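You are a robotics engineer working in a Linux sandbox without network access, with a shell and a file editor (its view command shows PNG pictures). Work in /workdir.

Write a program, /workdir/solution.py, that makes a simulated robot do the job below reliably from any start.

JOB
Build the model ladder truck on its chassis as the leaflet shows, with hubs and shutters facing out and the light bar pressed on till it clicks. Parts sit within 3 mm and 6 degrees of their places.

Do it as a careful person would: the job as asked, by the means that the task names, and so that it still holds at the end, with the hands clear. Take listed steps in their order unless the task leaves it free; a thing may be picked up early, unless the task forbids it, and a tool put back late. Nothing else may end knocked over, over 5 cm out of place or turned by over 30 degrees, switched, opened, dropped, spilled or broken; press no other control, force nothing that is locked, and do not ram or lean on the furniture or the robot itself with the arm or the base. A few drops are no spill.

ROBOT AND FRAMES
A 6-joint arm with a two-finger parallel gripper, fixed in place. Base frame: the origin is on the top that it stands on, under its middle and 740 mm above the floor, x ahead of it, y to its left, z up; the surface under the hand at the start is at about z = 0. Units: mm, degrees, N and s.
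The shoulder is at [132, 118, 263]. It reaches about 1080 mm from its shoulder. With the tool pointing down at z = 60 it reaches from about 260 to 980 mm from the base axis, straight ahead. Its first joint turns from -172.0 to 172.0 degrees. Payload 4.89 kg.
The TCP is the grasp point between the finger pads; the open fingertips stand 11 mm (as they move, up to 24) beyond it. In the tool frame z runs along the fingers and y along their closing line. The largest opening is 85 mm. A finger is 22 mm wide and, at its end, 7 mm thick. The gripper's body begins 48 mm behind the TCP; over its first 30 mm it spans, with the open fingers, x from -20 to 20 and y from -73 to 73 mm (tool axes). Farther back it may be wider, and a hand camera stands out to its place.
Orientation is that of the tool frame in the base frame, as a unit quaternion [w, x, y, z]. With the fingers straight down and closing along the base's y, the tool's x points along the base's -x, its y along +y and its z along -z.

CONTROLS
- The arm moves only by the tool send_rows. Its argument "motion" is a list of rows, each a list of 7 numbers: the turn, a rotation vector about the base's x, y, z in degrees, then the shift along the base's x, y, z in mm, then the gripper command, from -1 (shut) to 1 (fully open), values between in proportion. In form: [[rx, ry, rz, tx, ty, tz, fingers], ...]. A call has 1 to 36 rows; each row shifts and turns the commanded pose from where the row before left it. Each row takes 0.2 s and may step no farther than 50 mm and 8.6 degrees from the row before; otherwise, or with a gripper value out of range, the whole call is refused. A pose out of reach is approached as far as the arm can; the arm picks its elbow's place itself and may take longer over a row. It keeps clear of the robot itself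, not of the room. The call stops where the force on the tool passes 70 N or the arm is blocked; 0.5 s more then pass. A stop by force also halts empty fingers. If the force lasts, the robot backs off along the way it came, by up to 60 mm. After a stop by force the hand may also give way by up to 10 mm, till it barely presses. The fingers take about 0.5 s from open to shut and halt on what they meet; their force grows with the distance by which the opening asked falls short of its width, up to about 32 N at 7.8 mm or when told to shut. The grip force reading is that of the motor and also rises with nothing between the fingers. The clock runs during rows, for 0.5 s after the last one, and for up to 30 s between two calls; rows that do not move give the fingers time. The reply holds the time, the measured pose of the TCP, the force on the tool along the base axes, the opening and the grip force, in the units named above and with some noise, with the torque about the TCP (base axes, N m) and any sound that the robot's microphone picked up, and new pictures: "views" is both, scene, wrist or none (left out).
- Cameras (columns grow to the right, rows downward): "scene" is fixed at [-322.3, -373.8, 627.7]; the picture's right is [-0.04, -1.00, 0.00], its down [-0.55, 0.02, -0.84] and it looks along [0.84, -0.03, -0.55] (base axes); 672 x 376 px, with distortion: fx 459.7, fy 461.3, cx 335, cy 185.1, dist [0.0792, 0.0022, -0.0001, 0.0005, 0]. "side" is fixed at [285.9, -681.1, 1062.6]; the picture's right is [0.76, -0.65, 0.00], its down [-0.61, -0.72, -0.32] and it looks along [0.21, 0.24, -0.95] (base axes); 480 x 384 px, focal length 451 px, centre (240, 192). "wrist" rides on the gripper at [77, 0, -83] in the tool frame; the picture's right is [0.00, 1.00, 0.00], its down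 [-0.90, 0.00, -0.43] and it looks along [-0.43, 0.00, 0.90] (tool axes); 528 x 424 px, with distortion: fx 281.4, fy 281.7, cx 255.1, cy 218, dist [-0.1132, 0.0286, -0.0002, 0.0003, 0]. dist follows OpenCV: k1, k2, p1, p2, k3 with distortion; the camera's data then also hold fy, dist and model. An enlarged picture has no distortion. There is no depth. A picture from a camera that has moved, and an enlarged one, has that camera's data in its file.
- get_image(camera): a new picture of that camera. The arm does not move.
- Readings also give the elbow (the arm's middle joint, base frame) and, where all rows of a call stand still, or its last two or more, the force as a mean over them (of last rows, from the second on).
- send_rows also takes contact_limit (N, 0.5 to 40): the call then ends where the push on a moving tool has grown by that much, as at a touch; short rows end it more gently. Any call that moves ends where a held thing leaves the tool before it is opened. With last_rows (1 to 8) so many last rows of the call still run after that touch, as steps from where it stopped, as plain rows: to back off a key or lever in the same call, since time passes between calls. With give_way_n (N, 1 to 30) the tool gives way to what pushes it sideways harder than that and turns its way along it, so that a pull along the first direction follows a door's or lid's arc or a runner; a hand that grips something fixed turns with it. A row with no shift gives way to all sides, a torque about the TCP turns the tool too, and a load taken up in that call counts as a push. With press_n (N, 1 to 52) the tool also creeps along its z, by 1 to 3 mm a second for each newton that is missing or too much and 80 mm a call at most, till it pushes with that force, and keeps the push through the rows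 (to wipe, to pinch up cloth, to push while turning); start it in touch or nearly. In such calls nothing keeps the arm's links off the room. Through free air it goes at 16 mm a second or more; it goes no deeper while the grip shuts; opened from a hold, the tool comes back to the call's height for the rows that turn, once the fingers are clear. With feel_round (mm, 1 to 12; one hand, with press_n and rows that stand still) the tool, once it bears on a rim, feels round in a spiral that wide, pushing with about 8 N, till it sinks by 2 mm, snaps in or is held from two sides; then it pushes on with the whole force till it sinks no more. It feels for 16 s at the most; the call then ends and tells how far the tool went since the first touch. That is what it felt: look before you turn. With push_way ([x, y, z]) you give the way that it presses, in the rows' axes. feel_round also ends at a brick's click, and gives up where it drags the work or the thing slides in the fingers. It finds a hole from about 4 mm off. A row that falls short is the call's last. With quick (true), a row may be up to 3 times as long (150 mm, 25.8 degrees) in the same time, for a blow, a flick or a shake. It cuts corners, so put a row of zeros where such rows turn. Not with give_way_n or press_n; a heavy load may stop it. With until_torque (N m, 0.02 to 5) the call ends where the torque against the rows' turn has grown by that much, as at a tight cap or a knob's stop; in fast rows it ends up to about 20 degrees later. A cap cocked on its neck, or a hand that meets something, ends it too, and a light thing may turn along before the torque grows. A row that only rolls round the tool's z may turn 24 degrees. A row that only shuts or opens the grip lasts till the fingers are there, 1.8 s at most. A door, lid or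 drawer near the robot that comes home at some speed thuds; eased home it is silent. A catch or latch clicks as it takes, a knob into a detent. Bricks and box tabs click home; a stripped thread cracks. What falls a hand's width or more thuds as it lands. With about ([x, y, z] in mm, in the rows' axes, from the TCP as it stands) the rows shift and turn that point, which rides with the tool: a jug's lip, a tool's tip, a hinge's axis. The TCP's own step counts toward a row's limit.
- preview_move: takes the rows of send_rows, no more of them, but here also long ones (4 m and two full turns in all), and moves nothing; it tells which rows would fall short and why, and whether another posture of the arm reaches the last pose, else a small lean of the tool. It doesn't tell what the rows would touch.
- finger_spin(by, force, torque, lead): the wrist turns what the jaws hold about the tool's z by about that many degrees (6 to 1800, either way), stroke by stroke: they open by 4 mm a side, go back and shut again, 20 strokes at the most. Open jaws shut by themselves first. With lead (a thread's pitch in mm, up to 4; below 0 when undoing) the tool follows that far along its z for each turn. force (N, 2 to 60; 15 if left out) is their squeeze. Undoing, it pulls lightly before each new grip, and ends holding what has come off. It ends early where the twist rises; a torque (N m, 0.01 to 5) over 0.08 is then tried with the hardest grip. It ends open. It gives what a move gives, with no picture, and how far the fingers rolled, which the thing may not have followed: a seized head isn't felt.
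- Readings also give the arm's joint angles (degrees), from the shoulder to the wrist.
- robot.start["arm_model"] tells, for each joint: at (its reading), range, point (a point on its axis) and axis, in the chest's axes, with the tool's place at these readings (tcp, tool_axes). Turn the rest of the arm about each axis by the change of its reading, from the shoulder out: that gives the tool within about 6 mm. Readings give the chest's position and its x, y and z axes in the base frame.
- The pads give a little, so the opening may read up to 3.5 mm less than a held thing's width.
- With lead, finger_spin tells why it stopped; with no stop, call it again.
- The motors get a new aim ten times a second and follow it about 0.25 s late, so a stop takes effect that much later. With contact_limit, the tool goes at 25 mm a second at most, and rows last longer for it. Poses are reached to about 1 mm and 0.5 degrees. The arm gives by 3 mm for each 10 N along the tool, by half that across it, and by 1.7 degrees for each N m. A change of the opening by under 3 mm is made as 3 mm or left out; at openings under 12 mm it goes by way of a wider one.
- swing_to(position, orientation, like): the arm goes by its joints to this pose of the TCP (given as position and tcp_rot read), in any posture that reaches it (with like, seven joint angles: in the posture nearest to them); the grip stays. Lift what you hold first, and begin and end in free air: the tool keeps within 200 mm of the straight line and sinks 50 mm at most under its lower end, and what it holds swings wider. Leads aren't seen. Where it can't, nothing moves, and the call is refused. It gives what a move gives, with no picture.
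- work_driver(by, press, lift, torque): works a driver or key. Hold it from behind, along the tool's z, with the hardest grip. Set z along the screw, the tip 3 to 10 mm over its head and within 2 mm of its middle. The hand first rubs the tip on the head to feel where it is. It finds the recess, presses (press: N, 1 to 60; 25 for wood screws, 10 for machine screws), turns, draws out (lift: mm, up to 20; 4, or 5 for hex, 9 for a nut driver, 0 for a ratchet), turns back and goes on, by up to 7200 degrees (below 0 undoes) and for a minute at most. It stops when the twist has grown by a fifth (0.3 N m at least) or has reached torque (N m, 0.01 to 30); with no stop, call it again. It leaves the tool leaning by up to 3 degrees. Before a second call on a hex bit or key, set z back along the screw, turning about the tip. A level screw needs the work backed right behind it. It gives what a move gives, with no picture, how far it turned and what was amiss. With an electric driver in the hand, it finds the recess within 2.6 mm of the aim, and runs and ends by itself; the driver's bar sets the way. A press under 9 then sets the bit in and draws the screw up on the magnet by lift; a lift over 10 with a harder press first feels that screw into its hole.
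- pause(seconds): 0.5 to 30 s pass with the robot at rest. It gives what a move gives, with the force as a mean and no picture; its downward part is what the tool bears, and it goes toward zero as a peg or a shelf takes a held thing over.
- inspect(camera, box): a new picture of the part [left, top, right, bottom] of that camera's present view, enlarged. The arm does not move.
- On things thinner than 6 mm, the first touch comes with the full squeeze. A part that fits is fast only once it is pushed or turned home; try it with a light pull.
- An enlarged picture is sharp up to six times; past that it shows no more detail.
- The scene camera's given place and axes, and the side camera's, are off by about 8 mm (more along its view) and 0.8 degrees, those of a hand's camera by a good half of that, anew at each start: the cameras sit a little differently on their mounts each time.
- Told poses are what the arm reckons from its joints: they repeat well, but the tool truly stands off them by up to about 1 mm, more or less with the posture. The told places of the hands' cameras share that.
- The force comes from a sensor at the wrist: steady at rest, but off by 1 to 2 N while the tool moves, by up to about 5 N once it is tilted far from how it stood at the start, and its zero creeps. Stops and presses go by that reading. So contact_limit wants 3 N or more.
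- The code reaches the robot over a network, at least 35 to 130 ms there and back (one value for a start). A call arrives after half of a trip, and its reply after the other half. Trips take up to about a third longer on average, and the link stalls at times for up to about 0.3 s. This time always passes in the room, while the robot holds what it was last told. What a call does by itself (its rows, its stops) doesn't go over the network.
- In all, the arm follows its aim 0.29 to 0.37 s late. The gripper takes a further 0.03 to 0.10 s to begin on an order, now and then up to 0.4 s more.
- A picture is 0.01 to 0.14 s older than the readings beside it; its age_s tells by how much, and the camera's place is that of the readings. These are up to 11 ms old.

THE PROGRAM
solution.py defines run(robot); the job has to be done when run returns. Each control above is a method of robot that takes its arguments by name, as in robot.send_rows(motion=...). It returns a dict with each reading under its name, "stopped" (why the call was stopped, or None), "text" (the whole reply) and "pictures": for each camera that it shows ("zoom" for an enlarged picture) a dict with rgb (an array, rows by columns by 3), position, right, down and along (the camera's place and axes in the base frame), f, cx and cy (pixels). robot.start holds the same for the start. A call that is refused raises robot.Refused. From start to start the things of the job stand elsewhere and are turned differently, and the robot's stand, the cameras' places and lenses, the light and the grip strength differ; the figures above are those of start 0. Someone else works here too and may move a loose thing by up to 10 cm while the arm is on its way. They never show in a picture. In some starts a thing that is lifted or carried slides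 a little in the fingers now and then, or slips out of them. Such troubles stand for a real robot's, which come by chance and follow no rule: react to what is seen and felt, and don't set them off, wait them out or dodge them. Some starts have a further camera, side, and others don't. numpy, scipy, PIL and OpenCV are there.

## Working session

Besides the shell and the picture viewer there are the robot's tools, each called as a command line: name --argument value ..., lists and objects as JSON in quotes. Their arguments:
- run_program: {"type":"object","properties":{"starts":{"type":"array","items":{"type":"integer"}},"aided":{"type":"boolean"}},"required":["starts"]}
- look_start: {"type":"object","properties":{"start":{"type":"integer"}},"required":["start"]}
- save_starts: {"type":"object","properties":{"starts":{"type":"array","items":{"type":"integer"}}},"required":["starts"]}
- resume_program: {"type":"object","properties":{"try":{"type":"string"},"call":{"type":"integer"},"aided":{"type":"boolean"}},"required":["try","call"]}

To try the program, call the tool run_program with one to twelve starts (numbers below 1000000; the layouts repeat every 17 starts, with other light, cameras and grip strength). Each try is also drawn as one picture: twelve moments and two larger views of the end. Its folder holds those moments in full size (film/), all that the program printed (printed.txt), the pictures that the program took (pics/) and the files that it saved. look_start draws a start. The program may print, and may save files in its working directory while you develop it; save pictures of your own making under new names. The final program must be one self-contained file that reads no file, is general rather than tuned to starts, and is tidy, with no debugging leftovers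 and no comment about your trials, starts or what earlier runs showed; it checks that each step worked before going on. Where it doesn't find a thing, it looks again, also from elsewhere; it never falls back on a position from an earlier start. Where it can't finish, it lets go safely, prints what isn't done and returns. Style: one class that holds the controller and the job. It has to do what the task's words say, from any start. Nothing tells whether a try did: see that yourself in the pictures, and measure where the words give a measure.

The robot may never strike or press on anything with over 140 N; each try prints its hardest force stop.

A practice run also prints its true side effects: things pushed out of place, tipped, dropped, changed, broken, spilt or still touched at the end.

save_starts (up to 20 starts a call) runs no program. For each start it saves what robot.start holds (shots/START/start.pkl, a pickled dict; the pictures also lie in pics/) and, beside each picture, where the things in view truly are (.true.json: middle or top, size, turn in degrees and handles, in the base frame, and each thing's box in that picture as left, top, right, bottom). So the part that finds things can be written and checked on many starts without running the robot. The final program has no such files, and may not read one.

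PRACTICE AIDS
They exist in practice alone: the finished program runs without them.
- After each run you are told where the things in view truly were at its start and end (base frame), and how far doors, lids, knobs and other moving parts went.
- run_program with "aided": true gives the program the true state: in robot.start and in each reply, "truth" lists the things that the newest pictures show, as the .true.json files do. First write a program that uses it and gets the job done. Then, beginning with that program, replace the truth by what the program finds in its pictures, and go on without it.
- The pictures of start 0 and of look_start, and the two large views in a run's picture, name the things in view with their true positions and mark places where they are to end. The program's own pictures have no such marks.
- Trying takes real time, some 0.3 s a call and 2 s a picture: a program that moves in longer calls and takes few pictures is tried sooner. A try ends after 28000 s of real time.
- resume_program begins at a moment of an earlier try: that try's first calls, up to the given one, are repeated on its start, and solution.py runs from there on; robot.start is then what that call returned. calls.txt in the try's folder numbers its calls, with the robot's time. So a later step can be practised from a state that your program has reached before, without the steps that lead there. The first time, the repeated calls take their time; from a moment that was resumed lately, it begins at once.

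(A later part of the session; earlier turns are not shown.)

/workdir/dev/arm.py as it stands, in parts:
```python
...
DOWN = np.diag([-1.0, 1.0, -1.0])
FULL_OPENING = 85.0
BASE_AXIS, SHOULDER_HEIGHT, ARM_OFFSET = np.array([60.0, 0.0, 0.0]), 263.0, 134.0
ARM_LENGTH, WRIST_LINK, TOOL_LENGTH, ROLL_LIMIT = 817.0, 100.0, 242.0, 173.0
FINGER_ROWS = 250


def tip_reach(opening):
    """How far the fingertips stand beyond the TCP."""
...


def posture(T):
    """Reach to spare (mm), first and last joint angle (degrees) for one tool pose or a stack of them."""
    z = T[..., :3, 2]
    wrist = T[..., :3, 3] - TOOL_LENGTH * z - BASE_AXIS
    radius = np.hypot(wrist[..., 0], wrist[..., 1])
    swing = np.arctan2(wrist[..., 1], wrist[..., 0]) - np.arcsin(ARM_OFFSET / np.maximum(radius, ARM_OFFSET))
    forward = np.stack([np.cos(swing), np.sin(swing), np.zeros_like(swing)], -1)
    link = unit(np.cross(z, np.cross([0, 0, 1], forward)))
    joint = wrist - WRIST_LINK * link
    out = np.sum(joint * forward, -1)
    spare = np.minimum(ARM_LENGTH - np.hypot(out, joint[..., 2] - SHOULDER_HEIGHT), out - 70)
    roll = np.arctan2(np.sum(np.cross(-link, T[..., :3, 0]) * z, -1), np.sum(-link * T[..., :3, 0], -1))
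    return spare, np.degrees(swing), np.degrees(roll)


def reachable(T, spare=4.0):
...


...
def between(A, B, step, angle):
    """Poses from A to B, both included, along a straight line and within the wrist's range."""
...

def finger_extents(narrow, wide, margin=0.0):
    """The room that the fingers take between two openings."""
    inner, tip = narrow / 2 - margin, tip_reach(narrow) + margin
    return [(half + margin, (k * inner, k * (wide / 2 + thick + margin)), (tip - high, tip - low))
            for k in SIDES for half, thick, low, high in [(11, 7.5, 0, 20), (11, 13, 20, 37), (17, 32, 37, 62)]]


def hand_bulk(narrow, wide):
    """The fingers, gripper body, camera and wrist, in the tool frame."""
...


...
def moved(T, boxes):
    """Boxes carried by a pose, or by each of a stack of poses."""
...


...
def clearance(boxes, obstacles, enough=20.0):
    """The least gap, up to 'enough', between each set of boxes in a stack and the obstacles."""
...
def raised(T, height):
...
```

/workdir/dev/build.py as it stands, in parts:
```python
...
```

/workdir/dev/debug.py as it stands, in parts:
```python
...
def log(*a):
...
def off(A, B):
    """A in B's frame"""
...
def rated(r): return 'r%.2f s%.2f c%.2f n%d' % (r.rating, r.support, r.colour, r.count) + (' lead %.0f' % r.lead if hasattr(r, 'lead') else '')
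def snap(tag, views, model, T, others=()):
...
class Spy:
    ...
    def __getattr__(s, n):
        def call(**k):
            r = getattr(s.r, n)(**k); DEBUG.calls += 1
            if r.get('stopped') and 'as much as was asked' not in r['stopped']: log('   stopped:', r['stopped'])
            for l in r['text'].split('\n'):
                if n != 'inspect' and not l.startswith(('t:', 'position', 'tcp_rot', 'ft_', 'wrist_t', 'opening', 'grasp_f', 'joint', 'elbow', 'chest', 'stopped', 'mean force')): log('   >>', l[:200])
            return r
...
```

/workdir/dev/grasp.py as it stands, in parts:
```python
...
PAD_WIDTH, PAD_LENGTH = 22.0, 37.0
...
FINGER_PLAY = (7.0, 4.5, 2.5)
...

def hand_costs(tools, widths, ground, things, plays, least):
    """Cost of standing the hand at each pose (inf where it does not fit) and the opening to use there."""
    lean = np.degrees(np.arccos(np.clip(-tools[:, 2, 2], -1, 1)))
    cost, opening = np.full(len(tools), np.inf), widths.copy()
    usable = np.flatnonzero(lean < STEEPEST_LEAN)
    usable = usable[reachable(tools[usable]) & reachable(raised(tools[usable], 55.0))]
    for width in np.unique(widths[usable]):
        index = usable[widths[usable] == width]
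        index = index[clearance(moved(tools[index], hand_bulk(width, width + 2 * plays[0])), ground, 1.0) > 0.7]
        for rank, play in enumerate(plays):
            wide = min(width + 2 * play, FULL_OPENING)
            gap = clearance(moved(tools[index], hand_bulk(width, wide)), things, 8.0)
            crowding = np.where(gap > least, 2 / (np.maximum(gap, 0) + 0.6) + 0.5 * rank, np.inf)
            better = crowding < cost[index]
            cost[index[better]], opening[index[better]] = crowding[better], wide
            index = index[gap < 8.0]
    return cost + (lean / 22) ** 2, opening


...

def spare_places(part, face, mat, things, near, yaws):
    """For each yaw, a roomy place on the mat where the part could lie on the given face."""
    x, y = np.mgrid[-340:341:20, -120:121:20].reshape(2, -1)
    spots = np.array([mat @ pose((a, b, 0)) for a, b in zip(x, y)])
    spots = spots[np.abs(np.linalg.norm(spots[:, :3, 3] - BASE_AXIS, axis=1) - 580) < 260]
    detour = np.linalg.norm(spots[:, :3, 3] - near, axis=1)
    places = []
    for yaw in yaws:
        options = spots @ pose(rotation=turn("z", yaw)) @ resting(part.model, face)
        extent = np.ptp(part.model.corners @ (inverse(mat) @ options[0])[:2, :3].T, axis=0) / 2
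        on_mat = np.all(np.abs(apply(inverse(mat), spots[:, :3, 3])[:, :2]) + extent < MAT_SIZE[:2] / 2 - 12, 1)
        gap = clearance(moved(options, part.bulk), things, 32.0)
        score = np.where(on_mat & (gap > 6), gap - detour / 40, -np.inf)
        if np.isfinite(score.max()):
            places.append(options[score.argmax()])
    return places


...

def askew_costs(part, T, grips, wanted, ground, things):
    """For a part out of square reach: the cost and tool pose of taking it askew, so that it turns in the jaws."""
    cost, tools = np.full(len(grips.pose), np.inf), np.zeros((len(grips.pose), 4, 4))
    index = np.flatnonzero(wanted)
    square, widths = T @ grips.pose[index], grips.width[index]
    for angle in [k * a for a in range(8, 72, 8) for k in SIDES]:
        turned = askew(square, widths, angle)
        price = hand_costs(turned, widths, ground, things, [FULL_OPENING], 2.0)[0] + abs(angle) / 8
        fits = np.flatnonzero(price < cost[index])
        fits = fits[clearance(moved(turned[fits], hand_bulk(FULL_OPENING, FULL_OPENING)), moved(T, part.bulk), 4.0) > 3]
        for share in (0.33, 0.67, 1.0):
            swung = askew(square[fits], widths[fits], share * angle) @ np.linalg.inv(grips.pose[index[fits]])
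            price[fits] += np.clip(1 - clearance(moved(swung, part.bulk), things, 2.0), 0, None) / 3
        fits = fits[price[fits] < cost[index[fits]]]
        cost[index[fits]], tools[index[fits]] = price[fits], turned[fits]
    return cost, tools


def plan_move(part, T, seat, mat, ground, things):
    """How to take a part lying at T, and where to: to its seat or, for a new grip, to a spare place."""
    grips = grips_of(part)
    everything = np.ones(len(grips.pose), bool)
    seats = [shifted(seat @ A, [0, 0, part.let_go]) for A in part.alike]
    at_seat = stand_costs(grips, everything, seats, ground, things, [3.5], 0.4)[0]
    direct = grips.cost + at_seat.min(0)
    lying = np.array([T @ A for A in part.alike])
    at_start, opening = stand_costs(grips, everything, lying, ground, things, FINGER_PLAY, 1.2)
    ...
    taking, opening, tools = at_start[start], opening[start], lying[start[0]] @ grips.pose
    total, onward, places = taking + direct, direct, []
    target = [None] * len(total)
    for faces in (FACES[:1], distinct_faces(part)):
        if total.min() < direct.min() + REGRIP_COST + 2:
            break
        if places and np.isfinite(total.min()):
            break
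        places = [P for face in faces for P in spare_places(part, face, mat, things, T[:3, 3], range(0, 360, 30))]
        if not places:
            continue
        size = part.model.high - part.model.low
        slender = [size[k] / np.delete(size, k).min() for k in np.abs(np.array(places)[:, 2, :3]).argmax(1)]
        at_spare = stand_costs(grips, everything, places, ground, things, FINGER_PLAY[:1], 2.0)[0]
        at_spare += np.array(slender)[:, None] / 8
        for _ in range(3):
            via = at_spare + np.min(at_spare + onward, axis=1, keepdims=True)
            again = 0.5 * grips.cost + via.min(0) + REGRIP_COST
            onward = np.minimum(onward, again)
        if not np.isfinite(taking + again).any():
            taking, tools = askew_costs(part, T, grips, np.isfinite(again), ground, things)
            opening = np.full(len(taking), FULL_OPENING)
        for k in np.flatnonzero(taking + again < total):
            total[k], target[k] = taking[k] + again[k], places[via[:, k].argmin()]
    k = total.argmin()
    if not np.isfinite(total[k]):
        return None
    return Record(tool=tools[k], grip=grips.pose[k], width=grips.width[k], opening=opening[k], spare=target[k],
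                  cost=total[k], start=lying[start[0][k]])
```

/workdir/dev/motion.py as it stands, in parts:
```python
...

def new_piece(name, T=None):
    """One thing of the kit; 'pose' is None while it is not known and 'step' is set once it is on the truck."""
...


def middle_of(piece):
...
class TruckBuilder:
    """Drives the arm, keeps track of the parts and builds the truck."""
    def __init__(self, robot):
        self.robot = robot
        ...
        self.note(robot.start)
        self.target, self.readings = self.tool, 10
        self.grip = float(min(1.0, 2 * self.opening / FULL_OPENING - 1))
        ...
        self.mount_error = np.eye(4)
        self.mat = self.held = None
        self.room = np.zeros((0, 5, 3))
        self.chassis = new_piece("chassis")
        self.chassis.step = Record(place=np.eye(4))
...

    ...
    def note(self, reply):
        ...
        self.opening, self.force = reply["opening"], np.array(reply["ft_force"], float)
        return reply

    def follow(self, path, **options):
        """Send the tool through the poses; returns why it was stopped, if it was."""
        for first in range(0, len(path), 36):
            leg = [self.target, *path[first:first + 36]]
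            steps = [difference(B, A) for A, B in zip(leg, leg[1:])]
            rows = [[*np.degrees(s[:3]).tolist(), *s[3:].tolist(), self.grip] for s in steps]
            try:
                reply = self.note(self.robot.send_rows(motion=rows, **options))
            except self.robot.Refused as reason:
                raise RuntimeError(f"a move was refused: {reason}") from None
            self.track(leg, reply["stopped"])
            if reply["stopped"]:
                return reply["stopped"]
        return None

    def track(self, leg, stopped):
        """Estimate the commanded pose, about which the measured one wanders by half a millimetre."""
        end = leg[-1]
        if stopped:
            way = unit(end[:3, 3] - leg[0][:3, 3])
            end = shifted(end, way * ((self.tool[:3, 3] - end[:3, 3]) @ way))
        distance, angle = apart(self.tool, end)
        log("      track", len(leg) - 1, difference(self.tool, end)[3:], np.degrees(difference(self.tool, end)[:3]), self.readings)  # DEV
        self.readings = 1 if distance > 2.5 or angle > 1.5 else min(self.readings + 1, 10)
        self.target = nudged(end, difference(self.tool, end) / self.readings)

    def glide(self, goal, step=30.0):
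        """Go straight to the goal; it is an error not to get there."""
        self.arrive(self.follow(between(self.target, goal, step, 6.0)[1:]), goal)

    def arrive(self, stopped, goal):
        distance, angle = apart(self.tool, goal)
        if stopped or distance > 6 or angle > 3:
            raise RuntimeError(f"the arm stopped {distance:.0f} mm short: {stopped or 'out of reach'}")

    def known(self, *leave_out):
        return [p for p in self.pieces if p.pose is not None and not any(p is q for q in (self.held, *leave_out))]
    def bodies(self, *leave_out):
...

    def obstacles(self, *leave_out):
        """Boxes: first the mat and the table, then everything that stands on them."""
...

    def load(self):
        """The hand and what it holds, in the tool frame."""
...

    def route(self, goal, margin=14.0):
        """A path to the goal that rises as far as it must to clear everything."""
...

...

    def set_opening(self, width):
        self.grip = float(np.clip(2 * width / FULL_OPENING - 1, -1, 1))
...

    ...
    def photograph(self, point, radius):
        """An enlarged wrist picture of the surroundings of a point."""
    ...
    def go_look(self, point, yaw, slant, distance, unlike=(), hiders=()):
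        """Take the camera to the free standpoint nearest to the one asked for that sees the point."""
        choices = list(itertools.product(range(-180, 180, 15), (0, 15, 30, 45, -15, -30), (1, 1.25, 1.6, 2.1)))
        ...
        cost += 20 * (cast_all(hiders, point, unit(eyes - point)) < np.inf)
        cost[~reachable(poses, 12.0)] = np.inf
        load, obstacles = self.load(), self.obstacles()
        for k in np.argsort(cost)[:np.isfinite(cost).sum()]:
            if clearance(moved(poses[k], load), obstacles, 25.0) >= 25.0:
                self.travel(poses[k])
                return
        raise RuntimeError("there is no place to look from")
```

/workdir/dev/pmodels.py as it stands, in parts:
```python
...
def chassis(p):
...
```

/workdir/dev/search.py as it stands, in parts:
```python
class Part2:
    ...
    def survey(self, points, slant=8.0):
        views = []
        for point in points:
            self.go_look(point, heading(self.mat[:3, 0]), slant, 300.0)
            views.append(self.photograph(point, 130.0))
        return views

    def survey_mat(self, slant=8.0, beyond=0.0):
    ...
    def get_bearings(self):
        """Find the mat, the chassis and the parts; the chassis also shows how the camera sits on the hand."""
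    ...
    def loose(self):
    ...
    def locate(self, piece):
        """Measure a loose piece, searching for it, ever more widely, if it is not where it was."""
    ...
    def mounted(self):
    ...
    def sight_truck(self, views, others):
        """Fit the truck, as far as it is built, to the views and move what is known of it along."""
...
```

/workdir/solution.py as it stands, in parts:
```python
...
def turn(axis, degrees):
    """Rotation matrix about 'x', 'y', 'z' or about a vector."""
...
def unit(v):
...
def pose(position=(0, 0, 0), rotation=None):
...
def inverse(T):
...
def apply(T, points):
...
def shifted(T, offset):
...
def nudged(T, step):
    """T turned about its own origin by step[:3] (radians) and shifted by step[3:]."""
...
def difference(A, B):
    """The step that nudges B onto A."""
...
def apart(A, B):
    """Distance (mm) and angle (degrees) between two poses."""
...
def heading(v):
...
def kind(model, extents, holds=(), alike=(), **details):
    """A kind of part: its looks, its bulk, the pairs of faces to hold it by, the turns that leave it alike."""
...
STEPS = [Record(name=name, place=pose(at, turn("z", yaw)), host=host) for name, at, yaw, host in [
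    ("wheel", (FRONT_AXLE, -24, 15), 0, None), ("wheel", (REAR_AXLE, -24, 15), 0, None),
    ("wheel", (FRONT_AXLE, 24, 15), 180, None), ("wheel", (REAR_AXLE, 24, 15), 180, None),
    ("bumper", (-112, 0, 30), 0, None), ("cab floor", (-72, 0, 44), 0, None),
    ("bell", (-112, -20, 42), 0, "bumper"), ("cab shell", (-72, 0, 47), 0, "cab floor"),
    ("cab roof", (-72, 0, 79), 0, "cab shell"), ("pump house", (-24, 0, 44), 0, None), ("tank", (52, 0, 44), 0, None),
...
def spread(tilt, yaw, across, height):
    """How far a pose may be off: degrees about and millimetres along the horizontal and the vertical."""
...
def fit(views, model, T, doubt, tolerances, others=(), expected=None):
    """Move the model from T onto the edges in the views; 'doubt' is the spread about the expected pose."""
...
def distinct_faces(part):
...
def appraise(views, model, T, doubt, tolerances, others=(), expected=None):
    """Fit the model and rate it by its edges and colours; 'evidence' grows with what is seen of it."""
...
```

```bash
cd /workdir
python - <<'E'
s=open('/workdir/dev/arm.py').read()
s=s.replace('''def posture(T):''','''def wrist_of(T):
    """The wrist's place, from the first joint's axis, for one tool pose or a stack of them."""
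    return T[..., :3, 3] - TOOL_LENGTH * T[..., :3, 2] - BASE_AXIS


def cramped(T, refused):
    """A cost for having the wrist near the robot's body; inf near a pose that the arm has refused."""
    wrist = wrist_of(T)
    cost = (np.maximum(340 - np.hypot(wrist[..., 0], wrist[..., 1]), 0) / 50) ** 2
    for other in refused:
        cost = np.where(np.linalg.norm(wrist - wrist_of(other), axis=-1) < 35, np.inf, cost)
    return cost


def posture(T):''')
s=s.replace('''    z = T[..., :3, 2]
    wrist = T[..., :3, 3] - TOOL_LENGTH * z - BASE_AXIS
''','''    z, wrist = T[..., :3, 2], wrist_of(T)
''')
s=s.replace('''def finger_extents(''','''def steps_along(path):
    """The turns (degrees) and shifts from each pose of a path to the next."""
    steps = [difference(B, A) for A, B in zip(path, path[1:])]
    return [[*np.degrees(s[:3]).tolist(), *s[3:].tolist()] for s in steps]


def finger_extents(''')
s=s.replace("FINGER_ROWS = 250\n","")
open('/workdir/dev/arm.py','w').write(s)

s=open('/workdir/dev/grasp.py').read()
s=s.replace("def hand_costs(tools, widths, ground, things, plays, least):","def hand_costs(tools, widths, site, plays, least):")
s=s.replace("width + 2 * plays[0])), ground, 1.0)","width + 2 * plays[0])), site.ground, 1.0)")
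s=s.replace("hand_bulk(width, wide)), things, 8.0)","hand_bulk(width, wide)), site.things, 8.0)")
s=s.replace("return cost + (lean / 22) ** 2, opening","return cost + (lean / 22) ** 2 + cramped(tools, site.refused), opening")
s=s.replace("def spare_places(part, face, mat, things, near, yaws):","def spare_places(part, face, site, near):")
s=s.replace('''    """For each yaw, a roomy place on the mat where the part could lie on the given face."""
    x, y =''','''    """For each of twelve yaws, a roomy place on the mat where the part could lie on the given face."""
    mat = site.mat
    x, y =''').replace("for yaw in yaws:\n        options","for yaw in range(0, 360, 30):\n        options")
s=s.replace("part.bulk), things, 32.0)","part.bulk), site.things, 32.0)")
s=s.replace("def askew_costs(part, T, grips, wanted, ground, things):","def askew_costs(part, T, grips, wanted, site):")
s=s.replace("hand_costs(turned, widths, ground, things,","hand_costs(turned, widths, site,").replace("part.bulk), things, 2.0)","part.bulk), site.things, 2.0)")
s=s.replace("def plan_move(part, T, seat, mat, ground, things):","def plan_move(part, T, seat, site):")
s=s.replace("ground, things, ","site, ").replace("np.isfinite(again), ground, things)","np.isfinite(again), site)")
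s=s.replace("spare_places(part, face, mat, things, T[:3, 3], range(0, 360, 30))","spare_places(part, face, site, T[:3, 3])")
open('/workdir/dev/grasp.py','w').write(s)

s=open('/workdir/dev/motion.py').read()
old=s[s.index("    def follow(self"):s.index("    def glide(self")]
new='''    def follow(self, path, **options):
        """Send the tool through the poses; returns why it was stopped, if it was."""
        for first in range(0, len(path), 36):
            leg = [self.target, *path[first:first + 36]]
            try:
                reply = self.note(self.robot.send_rows(motion=[[*s, self.grip] for s in steps_along(leg)], **options))
            except self.robot.Refused as reason:
                raise RuntimeError(f"a move was refused: {reason}") from None
            stopped = reply["stopped"] or ("out of reach" if "out of reach" in reply["text"] else None)
            self.track(leg, stopped, "contact_limit" in options)
            if stopped:
                return stopped
        return None

    def track(self, leg, stopped, feeling):
        """Keep an estimate of the commanded pose, about which the measured one wanders by half a millimetre."""
        end, way = leg[-1], unit(leg[-1][:3, 3] - leg[0][:3, 3])
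        if stopped and feeling:
            end = shifted(end, way * ((self.tool[:3, 3] - end[:3, 3]) @ way))
            self.vagueness[3:] += 0.1 * way ** 2
        distance, angle = apart(self.tool, end)
        if (stopped and not feeling) or distance > 5 or angle > 2.5:
            self.vagueness += 100.0
        log("      track", len(leg) - 1, difference(self.tool, end)[3:], np.degrees(difference(self.tool, end)[:3]), self.vagueness[3:])  # DEV
        gain = self.vagueness / (self.vagueness + (1.0 if len(leg) < 13 else 4.0))
        self.target, self.vagueness = nudged(end, gain * difference(self.tool, end)), self.vagueness * (1 - gain) + 0.002

    def reaches(self, path):
        """Whether the arm can go through the poses without meeting the robot's body or its own limits."""
        path = [self.target, *path[::-1][::-(-len(path) // 36)][::-1]]
        try:
            return "would fall short" not in self.robot.preview_move(motion=[[*s, self.grip] for s in steps_along(path)])
        except self.robot.Refused:
            return False

'''
s=s.replace(old,new)
s=s.replace("self.target, self.readings = self.tool, 10","self.target, self.vagueness = self.tool, np.full(6, 0.05)")
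s=s.replace("        self.mat = self.held = None\n","        self.mat = self.held = None\n        self.refused = []\n")
old=s[s.index("    def obstacles(self"):s.index("    def load(self")]
new='''    def site(self, *leave_out):
        """What the hand has to keep clear of."""
        things = np.concatenate([self.room[2:], *[moved(p.pose, p.kind.bulk) for p in self.known(*leave_out)]])
        return Record(mat=self.mat, ground=self.room[:2], things=things, refused=self.refused,
                      all=np.concatenate([self.room[:2], things]))

'''
s=s.replace(old,new)
old=s[s.index("    def route(self"):s.index("    def set_opening(self")]
new='''    def route(self, start, goal, margin=14.0):
        """A path to the goal that rises as far as it must to clear everything."""
        line = between(start, goal, 12.0, 4.0)
        load, obstacles = self.load(), self.site().all
        lift, todo = np.zeros(len(line)), np.arange(len(line))
        while len(todo) and lift.max() < 320:
            todo = todo[clearance(moved(raised(line[todo], lift[todo]), load), obstacles, margin) < margin]
            lift[todo] += 8.0
        index = np.arange(len(line))
        lift = np.max(lift - 8.0 * np.maximum(np.abs(index[:, None] - index) - 1, 0), axis=1)
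        line = raised(line, lift)
        fine = [*between(start, line[0], 12.0, 4.0), *line, *between(line[-1], goal, 12.0, 4.0)]
        path, longest = [start], 26.0 if self.held else 40.0
        for here, ahead in zip(fine, fine[1:]):
            if np.any(np.greater(apart(path[-1], ahead), (longest, 8.2))):
                path.append(here)
        return path[1:] + [goal]

    def way_to(self, goal):
        """A path that the arm can follow to the goal, directly or over the middle of the mat, or None."""
        path = self.route(self.target, goal)
        if self.reaches(path):
            return path
        halfway = pose(self.mat[:3, 3] + [0, 0, 190], turn("z", heading(self.mat[:3, 3])) @ DOWN)
        path = self.route(self.target, halfway) + self.route(halfway, goal)
        return path if self.reaches(path) else None

    def travel(self, goal):
        """Go to the goal over everything in the way."""
        path = self.way_to(goal)
        if path is None:
            self.refused.append(goal)
            raise RuntimeError("the arm cannot get there")
        self.arrive(self.follow(path), goal)

'''
s=s.replace(old,new)
old=s[s.index("        cost[~reachable(poses, 12.0)]"):]
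new='''        cost[~reachable(poses, 12.0)] = np.inf
        load, obstacles, refused = self.load(), self.site().all, []
        for k in np.argsort(cost + cramped(poses, ()))[:np.isfinite(cost).sum()]:
            if np.isfinite(cramped(poses[k], refused)) and clearance(moved(poses[k], load), obstacles, 25.0) >= 25.0:
                path = self.way_to(poses[k])
                if path is not None:
                    self.arrive(self.follow(path), poses[k])
                    return True
                refused.append(poses[k])
        return False
'''
s=s.replace(old,new)
s=s.replace('''"""Take the camera to the free standpoint nearest to the one asked for that sees the point."""''','''"""Take the camera to the free standpoint nearest to the one asked for; returns whether there was one."""''')
open('/workdir/dev/motion.py','w').write(s)

s=open('/workdir/dev/search.py').read()
s=s.replace('''        views = []
        for point in points:
            self.go_look(point, heading(self.mat[:3, 0]), slant, 300.0)
            views.append(self.photograph(point, 130.0))
        return views
''','''        return [self.photograph(point, 130.0) for point in points if self.go_look(point, heading(self.mat[:3, 0]), slant, 300.0)]
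''')
open('/workdir/dev/search.py','w').write(s)
s=open('/workdir/dev/debug.py').read()
s=s.replace("if n != 'inspect' and","if n not in ('inspect', 'preview_move') and")
s=s.replace("            return r\n","            if 'would fall short' in r: log('   preview:', r['text'][-130:])\n            return r\n")
s=s.replace("DEBUG.calls += 1","DEBUG.calls += 1")
open('/workdir/dev/debug.py','w').write(s)
E
cat > dev/handle.py <<'E'
class Part3:
    # ------------------------------------------------------------ handling

    def feel(self, goal, limit, step=1.0):
        """Go straight to the goal until something pushes back; returns how far short of it the tool stands."""
        way = unit(goal[:3, 3] - self.target[:3, 3])
        self.follow(between(self.target, goal, step, 1.0)[1:], contact_limit=limit)
        return (goal[:3, 3] - self.tool[:3, 3]) @ way

    def rise(self, height):
        """Lift the hand, gently at first."""
        start = self.target
        self.arrive(self.follow([raised(start, h) for h in [2, 5, 9, *np.arange(15, height, 14), height]]), raised(start, height))

    def holds(self, width):
        return -4.5 < self.opening - width < 2

    def pick(self, piece, move):
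        """Take a measured piece, after a last look that it still lies there."""
        model, others = piece.kind.model, self.bodies(piece)
        tips = move.tool[2, 3] + move.tool[2, 2] * tip_reach(move.width) - PAD_WIDTH / 2 * abs(move.tool[2, 0])
        height = apply(piece.pose, model.corners)[:, 2].max() - tips + 12
        self.grip = 2 * move.opening / FULL_OPENING - 1
        self.travel(raised(move.tool, height))
        view = self.photograph(middle_of(piece), model.radius + 15)
        seen = appraise([view], model, piece.pose, spread(0.2, 1, 1, 0.25), (1.2, 0.8, 0.5, 0.35), others)
        log("pick", piece.name, rated(seen), off(seen.pose, piece.pose), "opening", self.opening)  # DEV
        snap("pick " + piece.name, [view], model, seen.pose, others)  # DEV
        if seen.count > 25 and seen.rating < 0.35:
            raise RuntimeError(f"the {piece.name} is not where it was")
        goal = seen.pose @ inverse(piece.pose) @ move.tool
        piece.pose = seen.pose
        self.glide(raised(goal, height))
        short = self.feel(goal, 6.0, 4.0)
        if short > 1.8:
            raise RuntimeError(f"the fingers met something {short:.0f} mm above the {piece.name}")
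        self.set_opening(0.0)
        log("  shut", self.opening, "of", move.width, "at", off(self.tool, goal), self.force)  # DEV
        if not self.holds(move.width):
            self.set_opening(move.opening)
            raise RuntimeError(f"the fingers did not get the {piece.name}")
        self.held, piece.in_hand, piece.width = piece, inverse(move.grip), move.width
        self.rise(max(height, 25.0))
        self.sight_hold()

    def sight_hold(self, radius=None):
        """Measure how the held piece sits between the fingers; returns the view."""
        piece = self.held
        model = piece.kind.model
        if not self.holds(piece.width):
            raise RuntimeError(f"the {piece.name} has left the fingers")
        view = self.photograph(apply(self.tool @ piece.in_hand, model.middle), radius or model.radius + 15)
        own = Record(**{**vars(view), "camera": inverse(view.tool) @ view.camera})
        own.blockers = [(fingers, np.eye(4)) for fingers, _ in view.blockers]
        doubt = np.r_[np.radians([0.5, 5, 0.5]), 3, 0.4, 2]
        seen = appraise([own], model, piece.in_hand, doubt, (2, 1.2, 0.8, 0.5, 0.3, 0.25))
        d = difference(seen.pose, piece.in_hand)  # DEV
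        log("  hold", rated(seen), d[3:], np.degrees(d[:3]), "+-", seen.doubt[[3, 5]], np.degrees(seen.doubt[1:2]), self.opening)  # DEV
        snap("hold " + piece.name, [own], model, seen.pose)  # DEV
        if seen.rating < 0.3:
            raise RuntimeError(f"the {piece.name} sits oddly in the fingers")
        piece.in_hand = seen.pose
        view.blockers.append((model, view.tool @ seen.pose))
        return view

    def let_go(self, opening):
        piece = self.held
        piece.pose, self.held = self.tool @ piece.in_hand, None
        self.set_opening(opening)
        self.rise(50.0)

    def put_down(self, wish=None):
        """Lay the held piece on the mat: at the place wished for or, failing that, at another free one."""
        piece, site = self.held, self.site()
        places = [P for face in distinct_faces(piece.kind) for P in spare_places(piece.kind, face, site, self.tool[:3, 3])]
        places = np.array(places if wish is None else [wish] + places)
        tools = places @ inverse(piece.in_hand)
        cost, opening = hand_costs(raised(tools, 1.0), np.full(len(tools), piece.width), site, FINGER_PLAY, 1.2)
        cost += 8 * (places[:, 2, 2] < 0.9)
        cost[0] -= 20 * (wish is not None)
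        usable = (k for k in np.argsort(cost) if np.isfinite(cost[k]) and self.reaches([raised(tools[k], 20.0), tools[k]]))
        k = next(usable, None)
        if k is None:
            raise RuntimeError(f"there is no place to lay the {piece.name} down")
        self.travel(raised(tools[k], 20.0))
        self.feel(raised(tools[k], 5.0), 5.0, 4.0)
        short = self.feel(raised(tools[k], -3.0), 3.5)
        log("put down", piece.name, k, short - 3, self.force)  # DEV
        self.let_go(opening[k])

    def seat_of(self, step):
        """Where a step's part belongs, going by the part that bears it."""
        host = next((p for p in self.mounted() if p.name == step.host), self.chassis)
        return host.pose @ inverse(host.step.place) @ step.place

    def tool_for(self, step):
        """The tool pose that seats the held piece, in that of its alike turns which suits the hand best."""
        piece = self.held
        holds = [piece.in_hand @ A for A in piece.kind.alike]
        tools = np.array([self.seat_of(step) @ inverse(T) for T in holds])
        widths = np.full(len(tools), piece.width)
        cost, _ = hand_costs(raised(tools, piece.kind.let_go + 1.0), widths, self.site(), [3.5], -0.3)
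        if not np.isfinite(cost.min()):
            raise RuntimeError(f"the {piece.name} cannot be seated as it is held")
        piece.in_hand = holds[cost.argmin()]
        return tools[cost.argmin()]

    def aim(self, step, views):
        """Look at the held piece and the truck from here; returns the tool pose that seats the piece."""
        views.append(self.sight_hold(max(60.0, self.held.kind.model.radius + 15)))
        self.sight_truck(views, [])
        for host in (p for p in self.mounted() if p.name == step.host):
            seen = fit(views, host.kind.model, host.pose, spread(0.1, 0.4, 0.4, 0.15), (0.6, 0.4, 0.3), self.bodies(host))
            log("  host s%.2f n%d" % (seen.support, seen.count), off(seen.pose, host.pose))  # DEV
            host.pose = seen.pose
        return self.seat_of(step) @ inverse(self.held.in_hand)

    def push_on(self, goal, way):
        """Push the held piece along the way to the goal; returns whether it went on."""
        if way[2] > -0.5:
            short = self.feel(shifted(goal, way), 3.5) - 1
        else:
            short = self.feel(shifted(goal, 3 * way), 4.0) - 3
            log("  touch, short", short, self.force, off(self.tool, goal))  # DEV
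            short = self.feel(shifted(goal, 8 * way), 10.0) - 8
        log("  pushed, short", short, self.force, off(self.tool, goal))  # DEV
        return short < max(1.5, self.held.kind.let_go + 0.9)

    def insert(self, step):
        """Carry the held piece to its seat, push it on and let go."""
        piece, views = self.held, []
        seat = self.seat_of(step)
        way = seat[:3, :3] @ piece.kind.way
        back = -way * (piece.kind.entry + 3)
        self.travel(raised(shifted(self.tool_for(step), back), 42.0))
        goal = self.aim(step, views)
        self.glide(raised(shifted(goal, back), 42.0))
        short = self.feel(shifted(goal, back), 5.0, 4.0)
        if short > 1.8:
            raise RuntimeError(f"the {piece.name} met something {short:.0f} mm before its seat")
        for across, along in PROBES:
            goal = shifted(self.aim(step, views), along * seat[:3, 0] + across * np.cross(way, seat[:3, 0]))
            self.glide(shifted(goal, back))
            log("  at gate", off(self.tool, shifted(goal, back)), self.force)  # DEV
            if self.push_on(goal, way):
                self.let_go(piece.width + 7)
                return
            self.glide(shifted(goal, back), 3.0)
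            views = []
        raise RuntimeError(f"the {piece.name} does not go on")

    def check(self, piece, step):
        """Measure a piece that has been put on; returns whether it sits in its place."""
        model, seat = piece.kind.model, self.seat_of(step)
        point, radius = apply(seat, model.middle), max(60.0, model.radius + 15)
        views = [self.photograph(point, radius)]
        inward = heading(self.chassis.pose[:3, 1] * (1 if step.place[1, 3] <= 0 else -1))
        self.go_look(point, inward, 50, max(185.0, 2.6 * model.radius), views)
        views.append(self.photograph(point, radius))
        self.sight_truck(views, [(model, seat)])
        seat = self.seat_of(step)
        seen = appraise(views, model, seat, spread(2, 2, 2, 2), (2.5, 1.5, 0.8, 0.5, 0.3), self.bodies(piece))
        log("check", piece.name, rated(seen), off(seen.pose, seat))  # DEV
        snap("check " + piece.name, views, model, seen.pose, self.bodies(piece))  # DEV
        piece.pose = seen.pose
        distance, angle = apart(seen.pose, seat)
        return seen.rating > 0.4 and distance < 2.2 and angle < 4
E
python - <<'E'
s=open('/workdir/dev/motion.py').read()
s=s.replace('''def new_piece(''','''# ---------------------------------------------------------------- the job

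# Sideways offsets (mm) at which a part that does not go on is tried again.
PROBES = [(0, 0), (0, 0), (0.8, 0), (-0.8, 0), (0, 0.8), (0, -0.8), (1.2, 1.2), (-1.2, 1.2), (1.2, -1.2), (-1.2, -1.2)]


def new_piece(''',1)
open('/workdir/dev/motion.py','w').write(s)
E
cat > dev/job.py <<'E'
class Part4:
    # ------------------------------------------------------------ the steps

    def plan(self, piece, step):
        """A way to take the piece that the arm can really follow."""
        for _ in range(12):
            move = plan_move(piece.kind, piece.pose, self.seat_of(step), self.site(piece))
            if move is None:
                break
            log("plan w%.0f+%.0f" % (move.width, move.opening - move.width), "tip", move.grip[:3, 3] + move.grip[:3, 2] * tip_reach(move.width), "dir", move.grip[:3, 2], "lean %.0f" % np.degrees(np.arccos(-move.tool[2, 2].clip(-1, 1))), "cost", move.cost, "spare" * (move.spare is not None))  # DEV
            if self.way_to(move.tool) is not None:
                return move
            self.refused.append(move.tool)
        raise RuntimeError(f"there is no way to take the {piece.name}")

    def recover(self):
        """After a mishap, get the hand free and empty."""
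        piece = self.held
        if piece and not self.holds(piece.width):
            piece.pose = self.held = None
        self.rise(50.0)
        if self.held:
            self.put_down()

    def mount(self, step):
        piece = next(p for p in self.loose() if p.name == step.name)
        for _ in range(8):
            try:
                self.locate(piece)
                move = self.plan(piece, step)
                self.pick(piece, move)
                if move.spare is not None:
                    self.put_down(move.spare)
                    continue
                self.insert(step)
                if self.check(piece, step):
                    piece.step = step
                    return
            except RuntimeError as trouble:
                log("TROUBLE", trouble)  # DEV
                self.recover()
        raise RuntimeError(f"the {step.name} could not be mounted")

    def build(self):
        self.get_bearings()
        for step in STEPS:
            self.mount(step)


def run(robot):
    TruckBuilder(robot).build()
E
python dev/build.py; grep -n "obstacles()" solution.py
```

```text
(no output)
```

run_program --starts '[1]' --aided true

```text
start 1: the program crashed; ended at 586 s after 519 calls; force stops 0; side effects: none; picture: runs/017_start1/film.png
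truly, at the start (base frame, mm): model truck chassis middle [590.0, -358.0, 34.0], turned -45.0 degrees; model wheel middle [450.0, -364.0, 23.0], turned -45.0 degrees; model wheel middle [494.0, -408.0, 23.0], turned -45.0 degrees; model wheel middle [538.0, -452.0, 23.0], turned -45.0 degrees; model wheel middle [582.0, -496.0, 23.0], turned -45.0 degrees; silver bumper middle [447.0, -215.0, 18.0], turned -23.0 degrees; cab floor middle [409.0, -93.0, 24.0], turned -95.0 degrees; red cab shell middle [271.0, -155.0, 28.0], turned -153.0 degrees; white cab roof middle [336.0, -231.0, 18.0], turned 115.0 degrees; silver pump house middle [409.0, -287.0, 30.0], turned -45.0 degrees; blue water tank middle [848.0, -508.0, 26.0], turned -9.0 degrees; red side locker middle [784.0, -586.0, 23.0], turned -33.0 degrees; red side locker middle [712.0, -508.0, 23.0], turned 41.0 degrees; silver top deck middle [667.0, -627.0, 17.0], turned -45.0 degrees; yellow ladder pivot middle [559.0, -623.0, 24.0], turned -4.0 degrees; black ladder rest middle [347.0, -321.0, 22.0], turned -42.0 degrees
truly, at the end (base frame, mm): model truck chassis middle [591.0, -357.0, 34.0], turned -45.0 degrees; model wheel middle [611.0, -411.0, 37.0], turned 136.0 degrees; model wheel middle [644.0, -377.0, 37.0], turned 135.0 degrees; model wheel middle [523.0, -323.0, 37.0], turned 135.0 degrees; model wheel middle [556.0, -290.0, 37.0], turned -45.0 degrees; silver bumper middle [511.0, -278.0, 48.0], turned -45.0 degrees; cab floor middle [539.0, -307.0, 68.0], turned -45.0 degrees; red cab shell middle [271.0, -155.0, 28.0], turned -153.0 degrees; white cab roof middle [336.0, -231.0, 18.0], turned 115.0 degrees; silver pump house middle [403.0, -355.0, 30.0], turned -41.0 degrees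; blue water tank middle [848.0, -508.0, 26.0], turned -9.0 degrees; red side locker middle [784.0, -586.0, 23.0], turned -33.0 degrees; red side locker middle [712.0, -508.0, 23.0], turned 41.0 degrees; silver top deck middle [667.0, -627.0, 17.0], turned -45.0 degrees; yellow ladder pivot middle [559.0, -623.0, 24.0], turned -4.0 degrees; black ladder rest middle [347.0, -321.0, 22.0], turned -42.0 degrees
Traceback (most recent call last):
  File "solution.py", line 1676, in mount
    self.insert(step)
    ~~~~~~~~~~~^^^^^^
  File "solution.py", line 1610, in insert
    goal = self.aim(step, views)
  File "solution.py", line 1585, in aim
    self.sight_truck(views, [])
    ~~~~~~~~~~~~~~~~^^^^^^^^^^^
  File "solution.py", line 1472, in sight_truck
    raise RuntimeError("the truck is not where it was")
RuntimeError: the truck is not where it was

During handling of the above exception, another exception occurred:

Traceback (most recent call last):
  File "solution.py", line 1692, in run
    TruckBuilder(robot).build()
    ~~~~~~~~~~~~~~~~~~~~~~~~~^^
  File "solution.py", line 1688, in build
    self.mount(step)
    ~~~~~~~~~~^^^^^^
  File "solution.py", line 1682, in mount
    self.recover()
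    ~~~~~~~~~~~~^^
  File "solution.py", line 1664, in recover
    self.put_down()
    ~~~~~~~~~~~~~^^
  File "solution.py", line 1559, in put_down
    self.travel(raised(tools[k], 20.0))
    ~~~~~~~~~~~^^^^^^^^^^^^^^^^^^^^^^^^
  File "solution.py", line 1270, in travel
    self.arrive(self.follow(path), goal)
    ~~~~~~~~~~~^^^^^^^^^^^^^^^^^^^^^^^^^
  File "solution.py", line 1218, in arrive
    raise RuntimeError(f"the arm stopped {distance:.0f} mm short: {stopped or 'out of reach'}")
RuntimeError: the arm stopped 2 mm short: stopped in row 6: the held thing left the tool; the commanded pose is now the measured one
```

```bash
cd /workdir/runs/017_start1 && grep -E "check|pushed|gate|TROUBLE|>>|stopped|gone|preview|put down|plan" log.txt | cut -c1-140; echo; grep -v track log.txt | tail -32 | grep -vE "plan|TROUBLE|put down" | cut -c1-130
```

```text
96 plan w28+14 tip [ 0. -6. 17.] dir [0. 0. 1.] lean 0 cost 3.59 
112   at gate [-0.81 -0.86  0.09  0.09  0.44  0.37] [-0.8 -0.7  0.1]
113   pushed, short 2.15 [-1.4  0.5  0.8] [ 2.14 -0.02  0.41 -0.24  0.05  0.22]
116   at gate [-0.01 -0.52  0.43 -0.3   0.22  0.36] [0.  0.1 0.6]
117   pushed, short 3.87 [-1.1  0.   1.1] [ 3.87 -0.03  0.55 -0.02 -0.16  0.36]
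120   at gate [ 0.22 -0.33 -0.22 -0.03 -0.16  0.34] [-0.4 -0.1  0.6]
121   pushed, short 8.76 [-1.3 -0.3  0.6] [ 8.76 -0.13 -0.07 -0.03 -0.16  0.24]
124   at gate [ 0.14  0.14 -0.07  0.07 -0.1   0.35] [-0.2 -0.2  0. ]
125   pushed, short 8.54 [ 0.2 -0.7  0.4] [ 8.54 -0.36  0.57 -0.03 -0.14  0.35]
128   at gate [ 0.44  0.13 -0.22  0.06 -0.05  0.3 ] [-0.5 -1.   0.3]
129   pushed, short 9.76 [-1.4 -0.6  0.5] [ 9.76 -0.31  0.03  0.06 -0.05  0.3 ]
132   at gate [-0.62 -0.91 -0.05  0.04  0.02  0.29] [-0.4 -0.3  0.1]
133   pushed, short -0.98 [-1.8 -1.1  0.3] [-0.99 -0.28  0.45  0.04  0.02  0.29]
139 check wheel r0.68 s0.70 c0.98 n263 [-0.23  0.59 -0.47  0.21  0.07 -0.03]
145 plan w28+14 tip [ 0. -6. 17.] dir [0. 0. 1.] lean 0 cost 3.53 
159    stopped: stopped in row 6: the held thing left the tool; the commanded pose is now the measured one
159 TROUBLE the wheel met something 21 mm before its seat
229 plan w28+14 tip [ 0.  -6.   8.5] dir [-0. -0. -1.] lean 1 cost 3.23 
244 TROUBLE the wheel sits oddly in the fingers
250 put down wheel 0 -0.42 [-1.3 -0.3  0.3]
258 plan w28+14 tip [ 0.  -6.   8.5] dir [-0. -0. -1.] lean 0 cost 2.92 
274   at gate [ 0.04  1.19  0.22  0.22 -0.04  0.05] [-0.2 -0.4  1.3]
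275   pushed, short 9.22 [-0.2 -0.6  1. ] [-9.2   0.56  1.03  0.22 -0.04  0.05]
278   at gate [-0.44 -0.11  0.1  -0.13 -0.03 -0.11] [-0.7 -0.7  1.2]
279   pushed, short 9.7 [-0.8 -0.6  0.1] [-9.69  0.5   0.98 -0.03  0.02 -0.11]
282   at gate [ 0.13  0.79 -0.44  0.23  0.04 -0.09] [-0.5 -1.   0.3]
283   pushed, short 0.48 [-0.8 -1.   0.6] [-0.47  0.15  0.31  0.23  0.04 -0.09]
289 check wheel r0.67 s0.70 c0.96 n188 [ 0.03  0.48 -0.4   0.67 -0.12  0.47]
298 plan w28+14 tip [ 0. -6. 17.] dir [0. 0. 1.] lean 0 cost 3.58 
314   at gate [ 0.45  0.96  0.06 -0.08 -0.08 -0.09] [-0.3 -0.9 -0.1]
315   pushed, short -0.68 [0.5 0.5 0.1] [-0.69  0.31  0.12 -0.04 -0.18 -0.09]
321 check wheel r0.61 s0.68 c0.91 n280 [ 0.15  0.21 -0.2   0.36  0.02 -0.56]
327 plan w28+14 tip [ 0.  -6.   8.5] dir [-0. -0. -1.] lean 4 cost 3.39 
343   at gate [ 2.09 -0.75 -0.37  0.03  0.05  0.01] [-1.  -0.6  1.3]
344   pushed, short -0.4 [-0.1 -0.1  0.4] [ 0.4  -0.39  0.11  0.03  0.05  0.01]
350 check wheel r0.70 s0.74 c0.96 n182 [-0.02  0.42 -0.42  0.43  0.12  0.04]
356 plan w58+14 tip [5.5 0.  1.5] dir [ 0.  0. -1.] lean 0 cost 2.76 
372   at gate [ 0.34 -0.78 -0.37  0.05  0.21 -0.12] [-0.7  0.   0.8]
374   pushed, short -0.23 [-1.1 -1.1  1.1] [ 0.05 -0.22  0.23 -0.14  0.04 -0.02]
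380 check bumper r0.72 s0.78 c0.93 n246 [-0.37  0.09 -0.09 -0.11  0.12 -0.03]
386 plan w51+14 tip [0.  0.  4.3] dir [ 0.  0. -1.] lean 0 cost 2.03 
402   at gate [ 0.25 -0.21  0.32  0.14  0.06  0.01] [-0.2 -0.8  0.5]
404   pushed, short 0.08 [-0.3  0.3  0.8] [-0.02 -0.49 -0.08  0.07 -0.41  0.01]
410 check cab floor r0.66 s0.71 c0.92 n972 [-0.32  0.08  0.15  0.89  0.23  0.11]
416 plan w11+14 tip [0.  0.  7.8] dir [ 0.  0. -1.] lean 0 cost 3.12 
432   at gate [-1.63 -1.44 -0.41 -0.07  0.38 -1.15] [-0.4 -1.3  1. ]
434   pushed, short 6.77 [-0.6 -1.3  1.5] [-1.92 -2.06 -6.63 -0.07  0.38 -1.15]
437 TROUBLE the arm stopped 1 mm short: out of reach
443 put down bell 0 0.87 [-0.6 -1.2  0.3]
451 plan w11+14 tip [0.  0.  7.8] dir [ 0.  0. -1.] lean 0 cost 3.45 
463 TROUBLE the truck is not where it was
469 put down bell 0 0.18 [-0.3 -1.4  0.9]
477 plan w11+14 tip [0.  0.  7.8] dir [ 0.  0. -1.] lean 0 cost 3.45 
489 TROUBLE the truck is not where it was
495 put down bell 0 0.22 [ 0.1 -0.6  0.8]
503 plan w11+14 tip [0.  0.  7.8] dir [ 0.  0. -1.] lean 0 cost 3.45 
515 TROUBLE the truck is not where it was
519    stopped: stopped in row 6: the held thing left the tool; the commanded pose is now the measured one

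451 examine bell r0.74 s0.75 c0.98 n346 lead inf [ 0.69  0.58 -1.36 -0.29 -0.08  0.17]
451   flat [ 0.   -0.08 -0.5  -0.49 -0.02 -0.  ]
455 pick bell r0.78 s0.80 c0.98 n185 [-0.39 -0.51  0.05  0.01 -0.01  0.01] opening 25.7
458   shut 11.3 of 11.2 at [-0.78  2.76  0.76  0.11 -0.04 -0.13] [-0.6 -1.5  1.3]
460   hold r0.67 s0.74 c0.91 n84 [ 0.81  0.07 -0.62] [ 0.04  1.27 -0.  ] +- [0.89 1.57] [2.12] 11.3
463   hold r0.61 s0.67 c0.91 n40 [ 0.14 -0.   -0.25] [ 0.01  0.21 -0.  ] +- [1.01 1.69] [2.63] 11.3
463   truck s0.00 n0 [ 0.  0.  0. -0. -0.  0.]
477 examine bell r0.71 s0.75 c0.96 n360 lead inf [ 0.02 -0.09 -0.58  0.34  0.15  0.16]
477   flat [-0.01  0.04 -0.43  0.25  0.05 -0.  ]
481 pick bell r0.77 s0.79 c0.97 n189 [-0.08  0.07  0.04  0.   -0.01  0.01] opening 25.0
484   shut 11.3 of 11.2 at [-0.98  1.05 -0.14 -0.11  0.02 -0.1 ] [-0.7  0.   1.3]
486   hold r0.66 s0.73 c0.90 n87 [ 1.23  0.04 -0.11] [ 0.03  1.05 -0.  ] +- [0.89 1.58] [2.05] 11.3
489   hold r0.61 s0.67 c0.91 n41 [ 0.08  0.03 -0.05] [0.02 0.48 0.  ] +- [1.   1.67] [2.62] 11.3
489   truck s0.06 n1 [ 0.67 -0.13  0.    0.    0.    0.14]
503 examine bell r0.72 s0.75 c0.96 n363 lead inf [ 0.02 -0.13 -0.48  0.41  0.19  0.07]
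503   flat [-0.02  0.04 -0.26  0.23  0.11 -0.  ]
507 pick bell r0.78 s0.80 c0.97 n186 [-0.15 -0.07  0.04  0.01 -0.    0.  ] opening 25.7
510   shut 11.3 of 11.2 at [ 0.77 -0.71  0.26  0.02  0.11  0.29] [-0.5 -1.5  0.6]
512   hold r0.65 s0.73 c0.89 n80 [-0.49 -0.   -0.64] [-0.01  1.14 -0.  ] +- [0.91 1.57] [2.18] 11.3
515   hold r0.59 s0.66 c0.89 n37 [-0.01  0.01 -0.03] [0.   0.18 0.  ] +- [1.05 1.69] [2.7] 11.3
515   truck s0.06 n1 [ 0.6  -0.11  0.    0.    0.    0.13]
519    stopped: stopped in row 6: the held thing left the tool; the commanded pose is now the measured one
```

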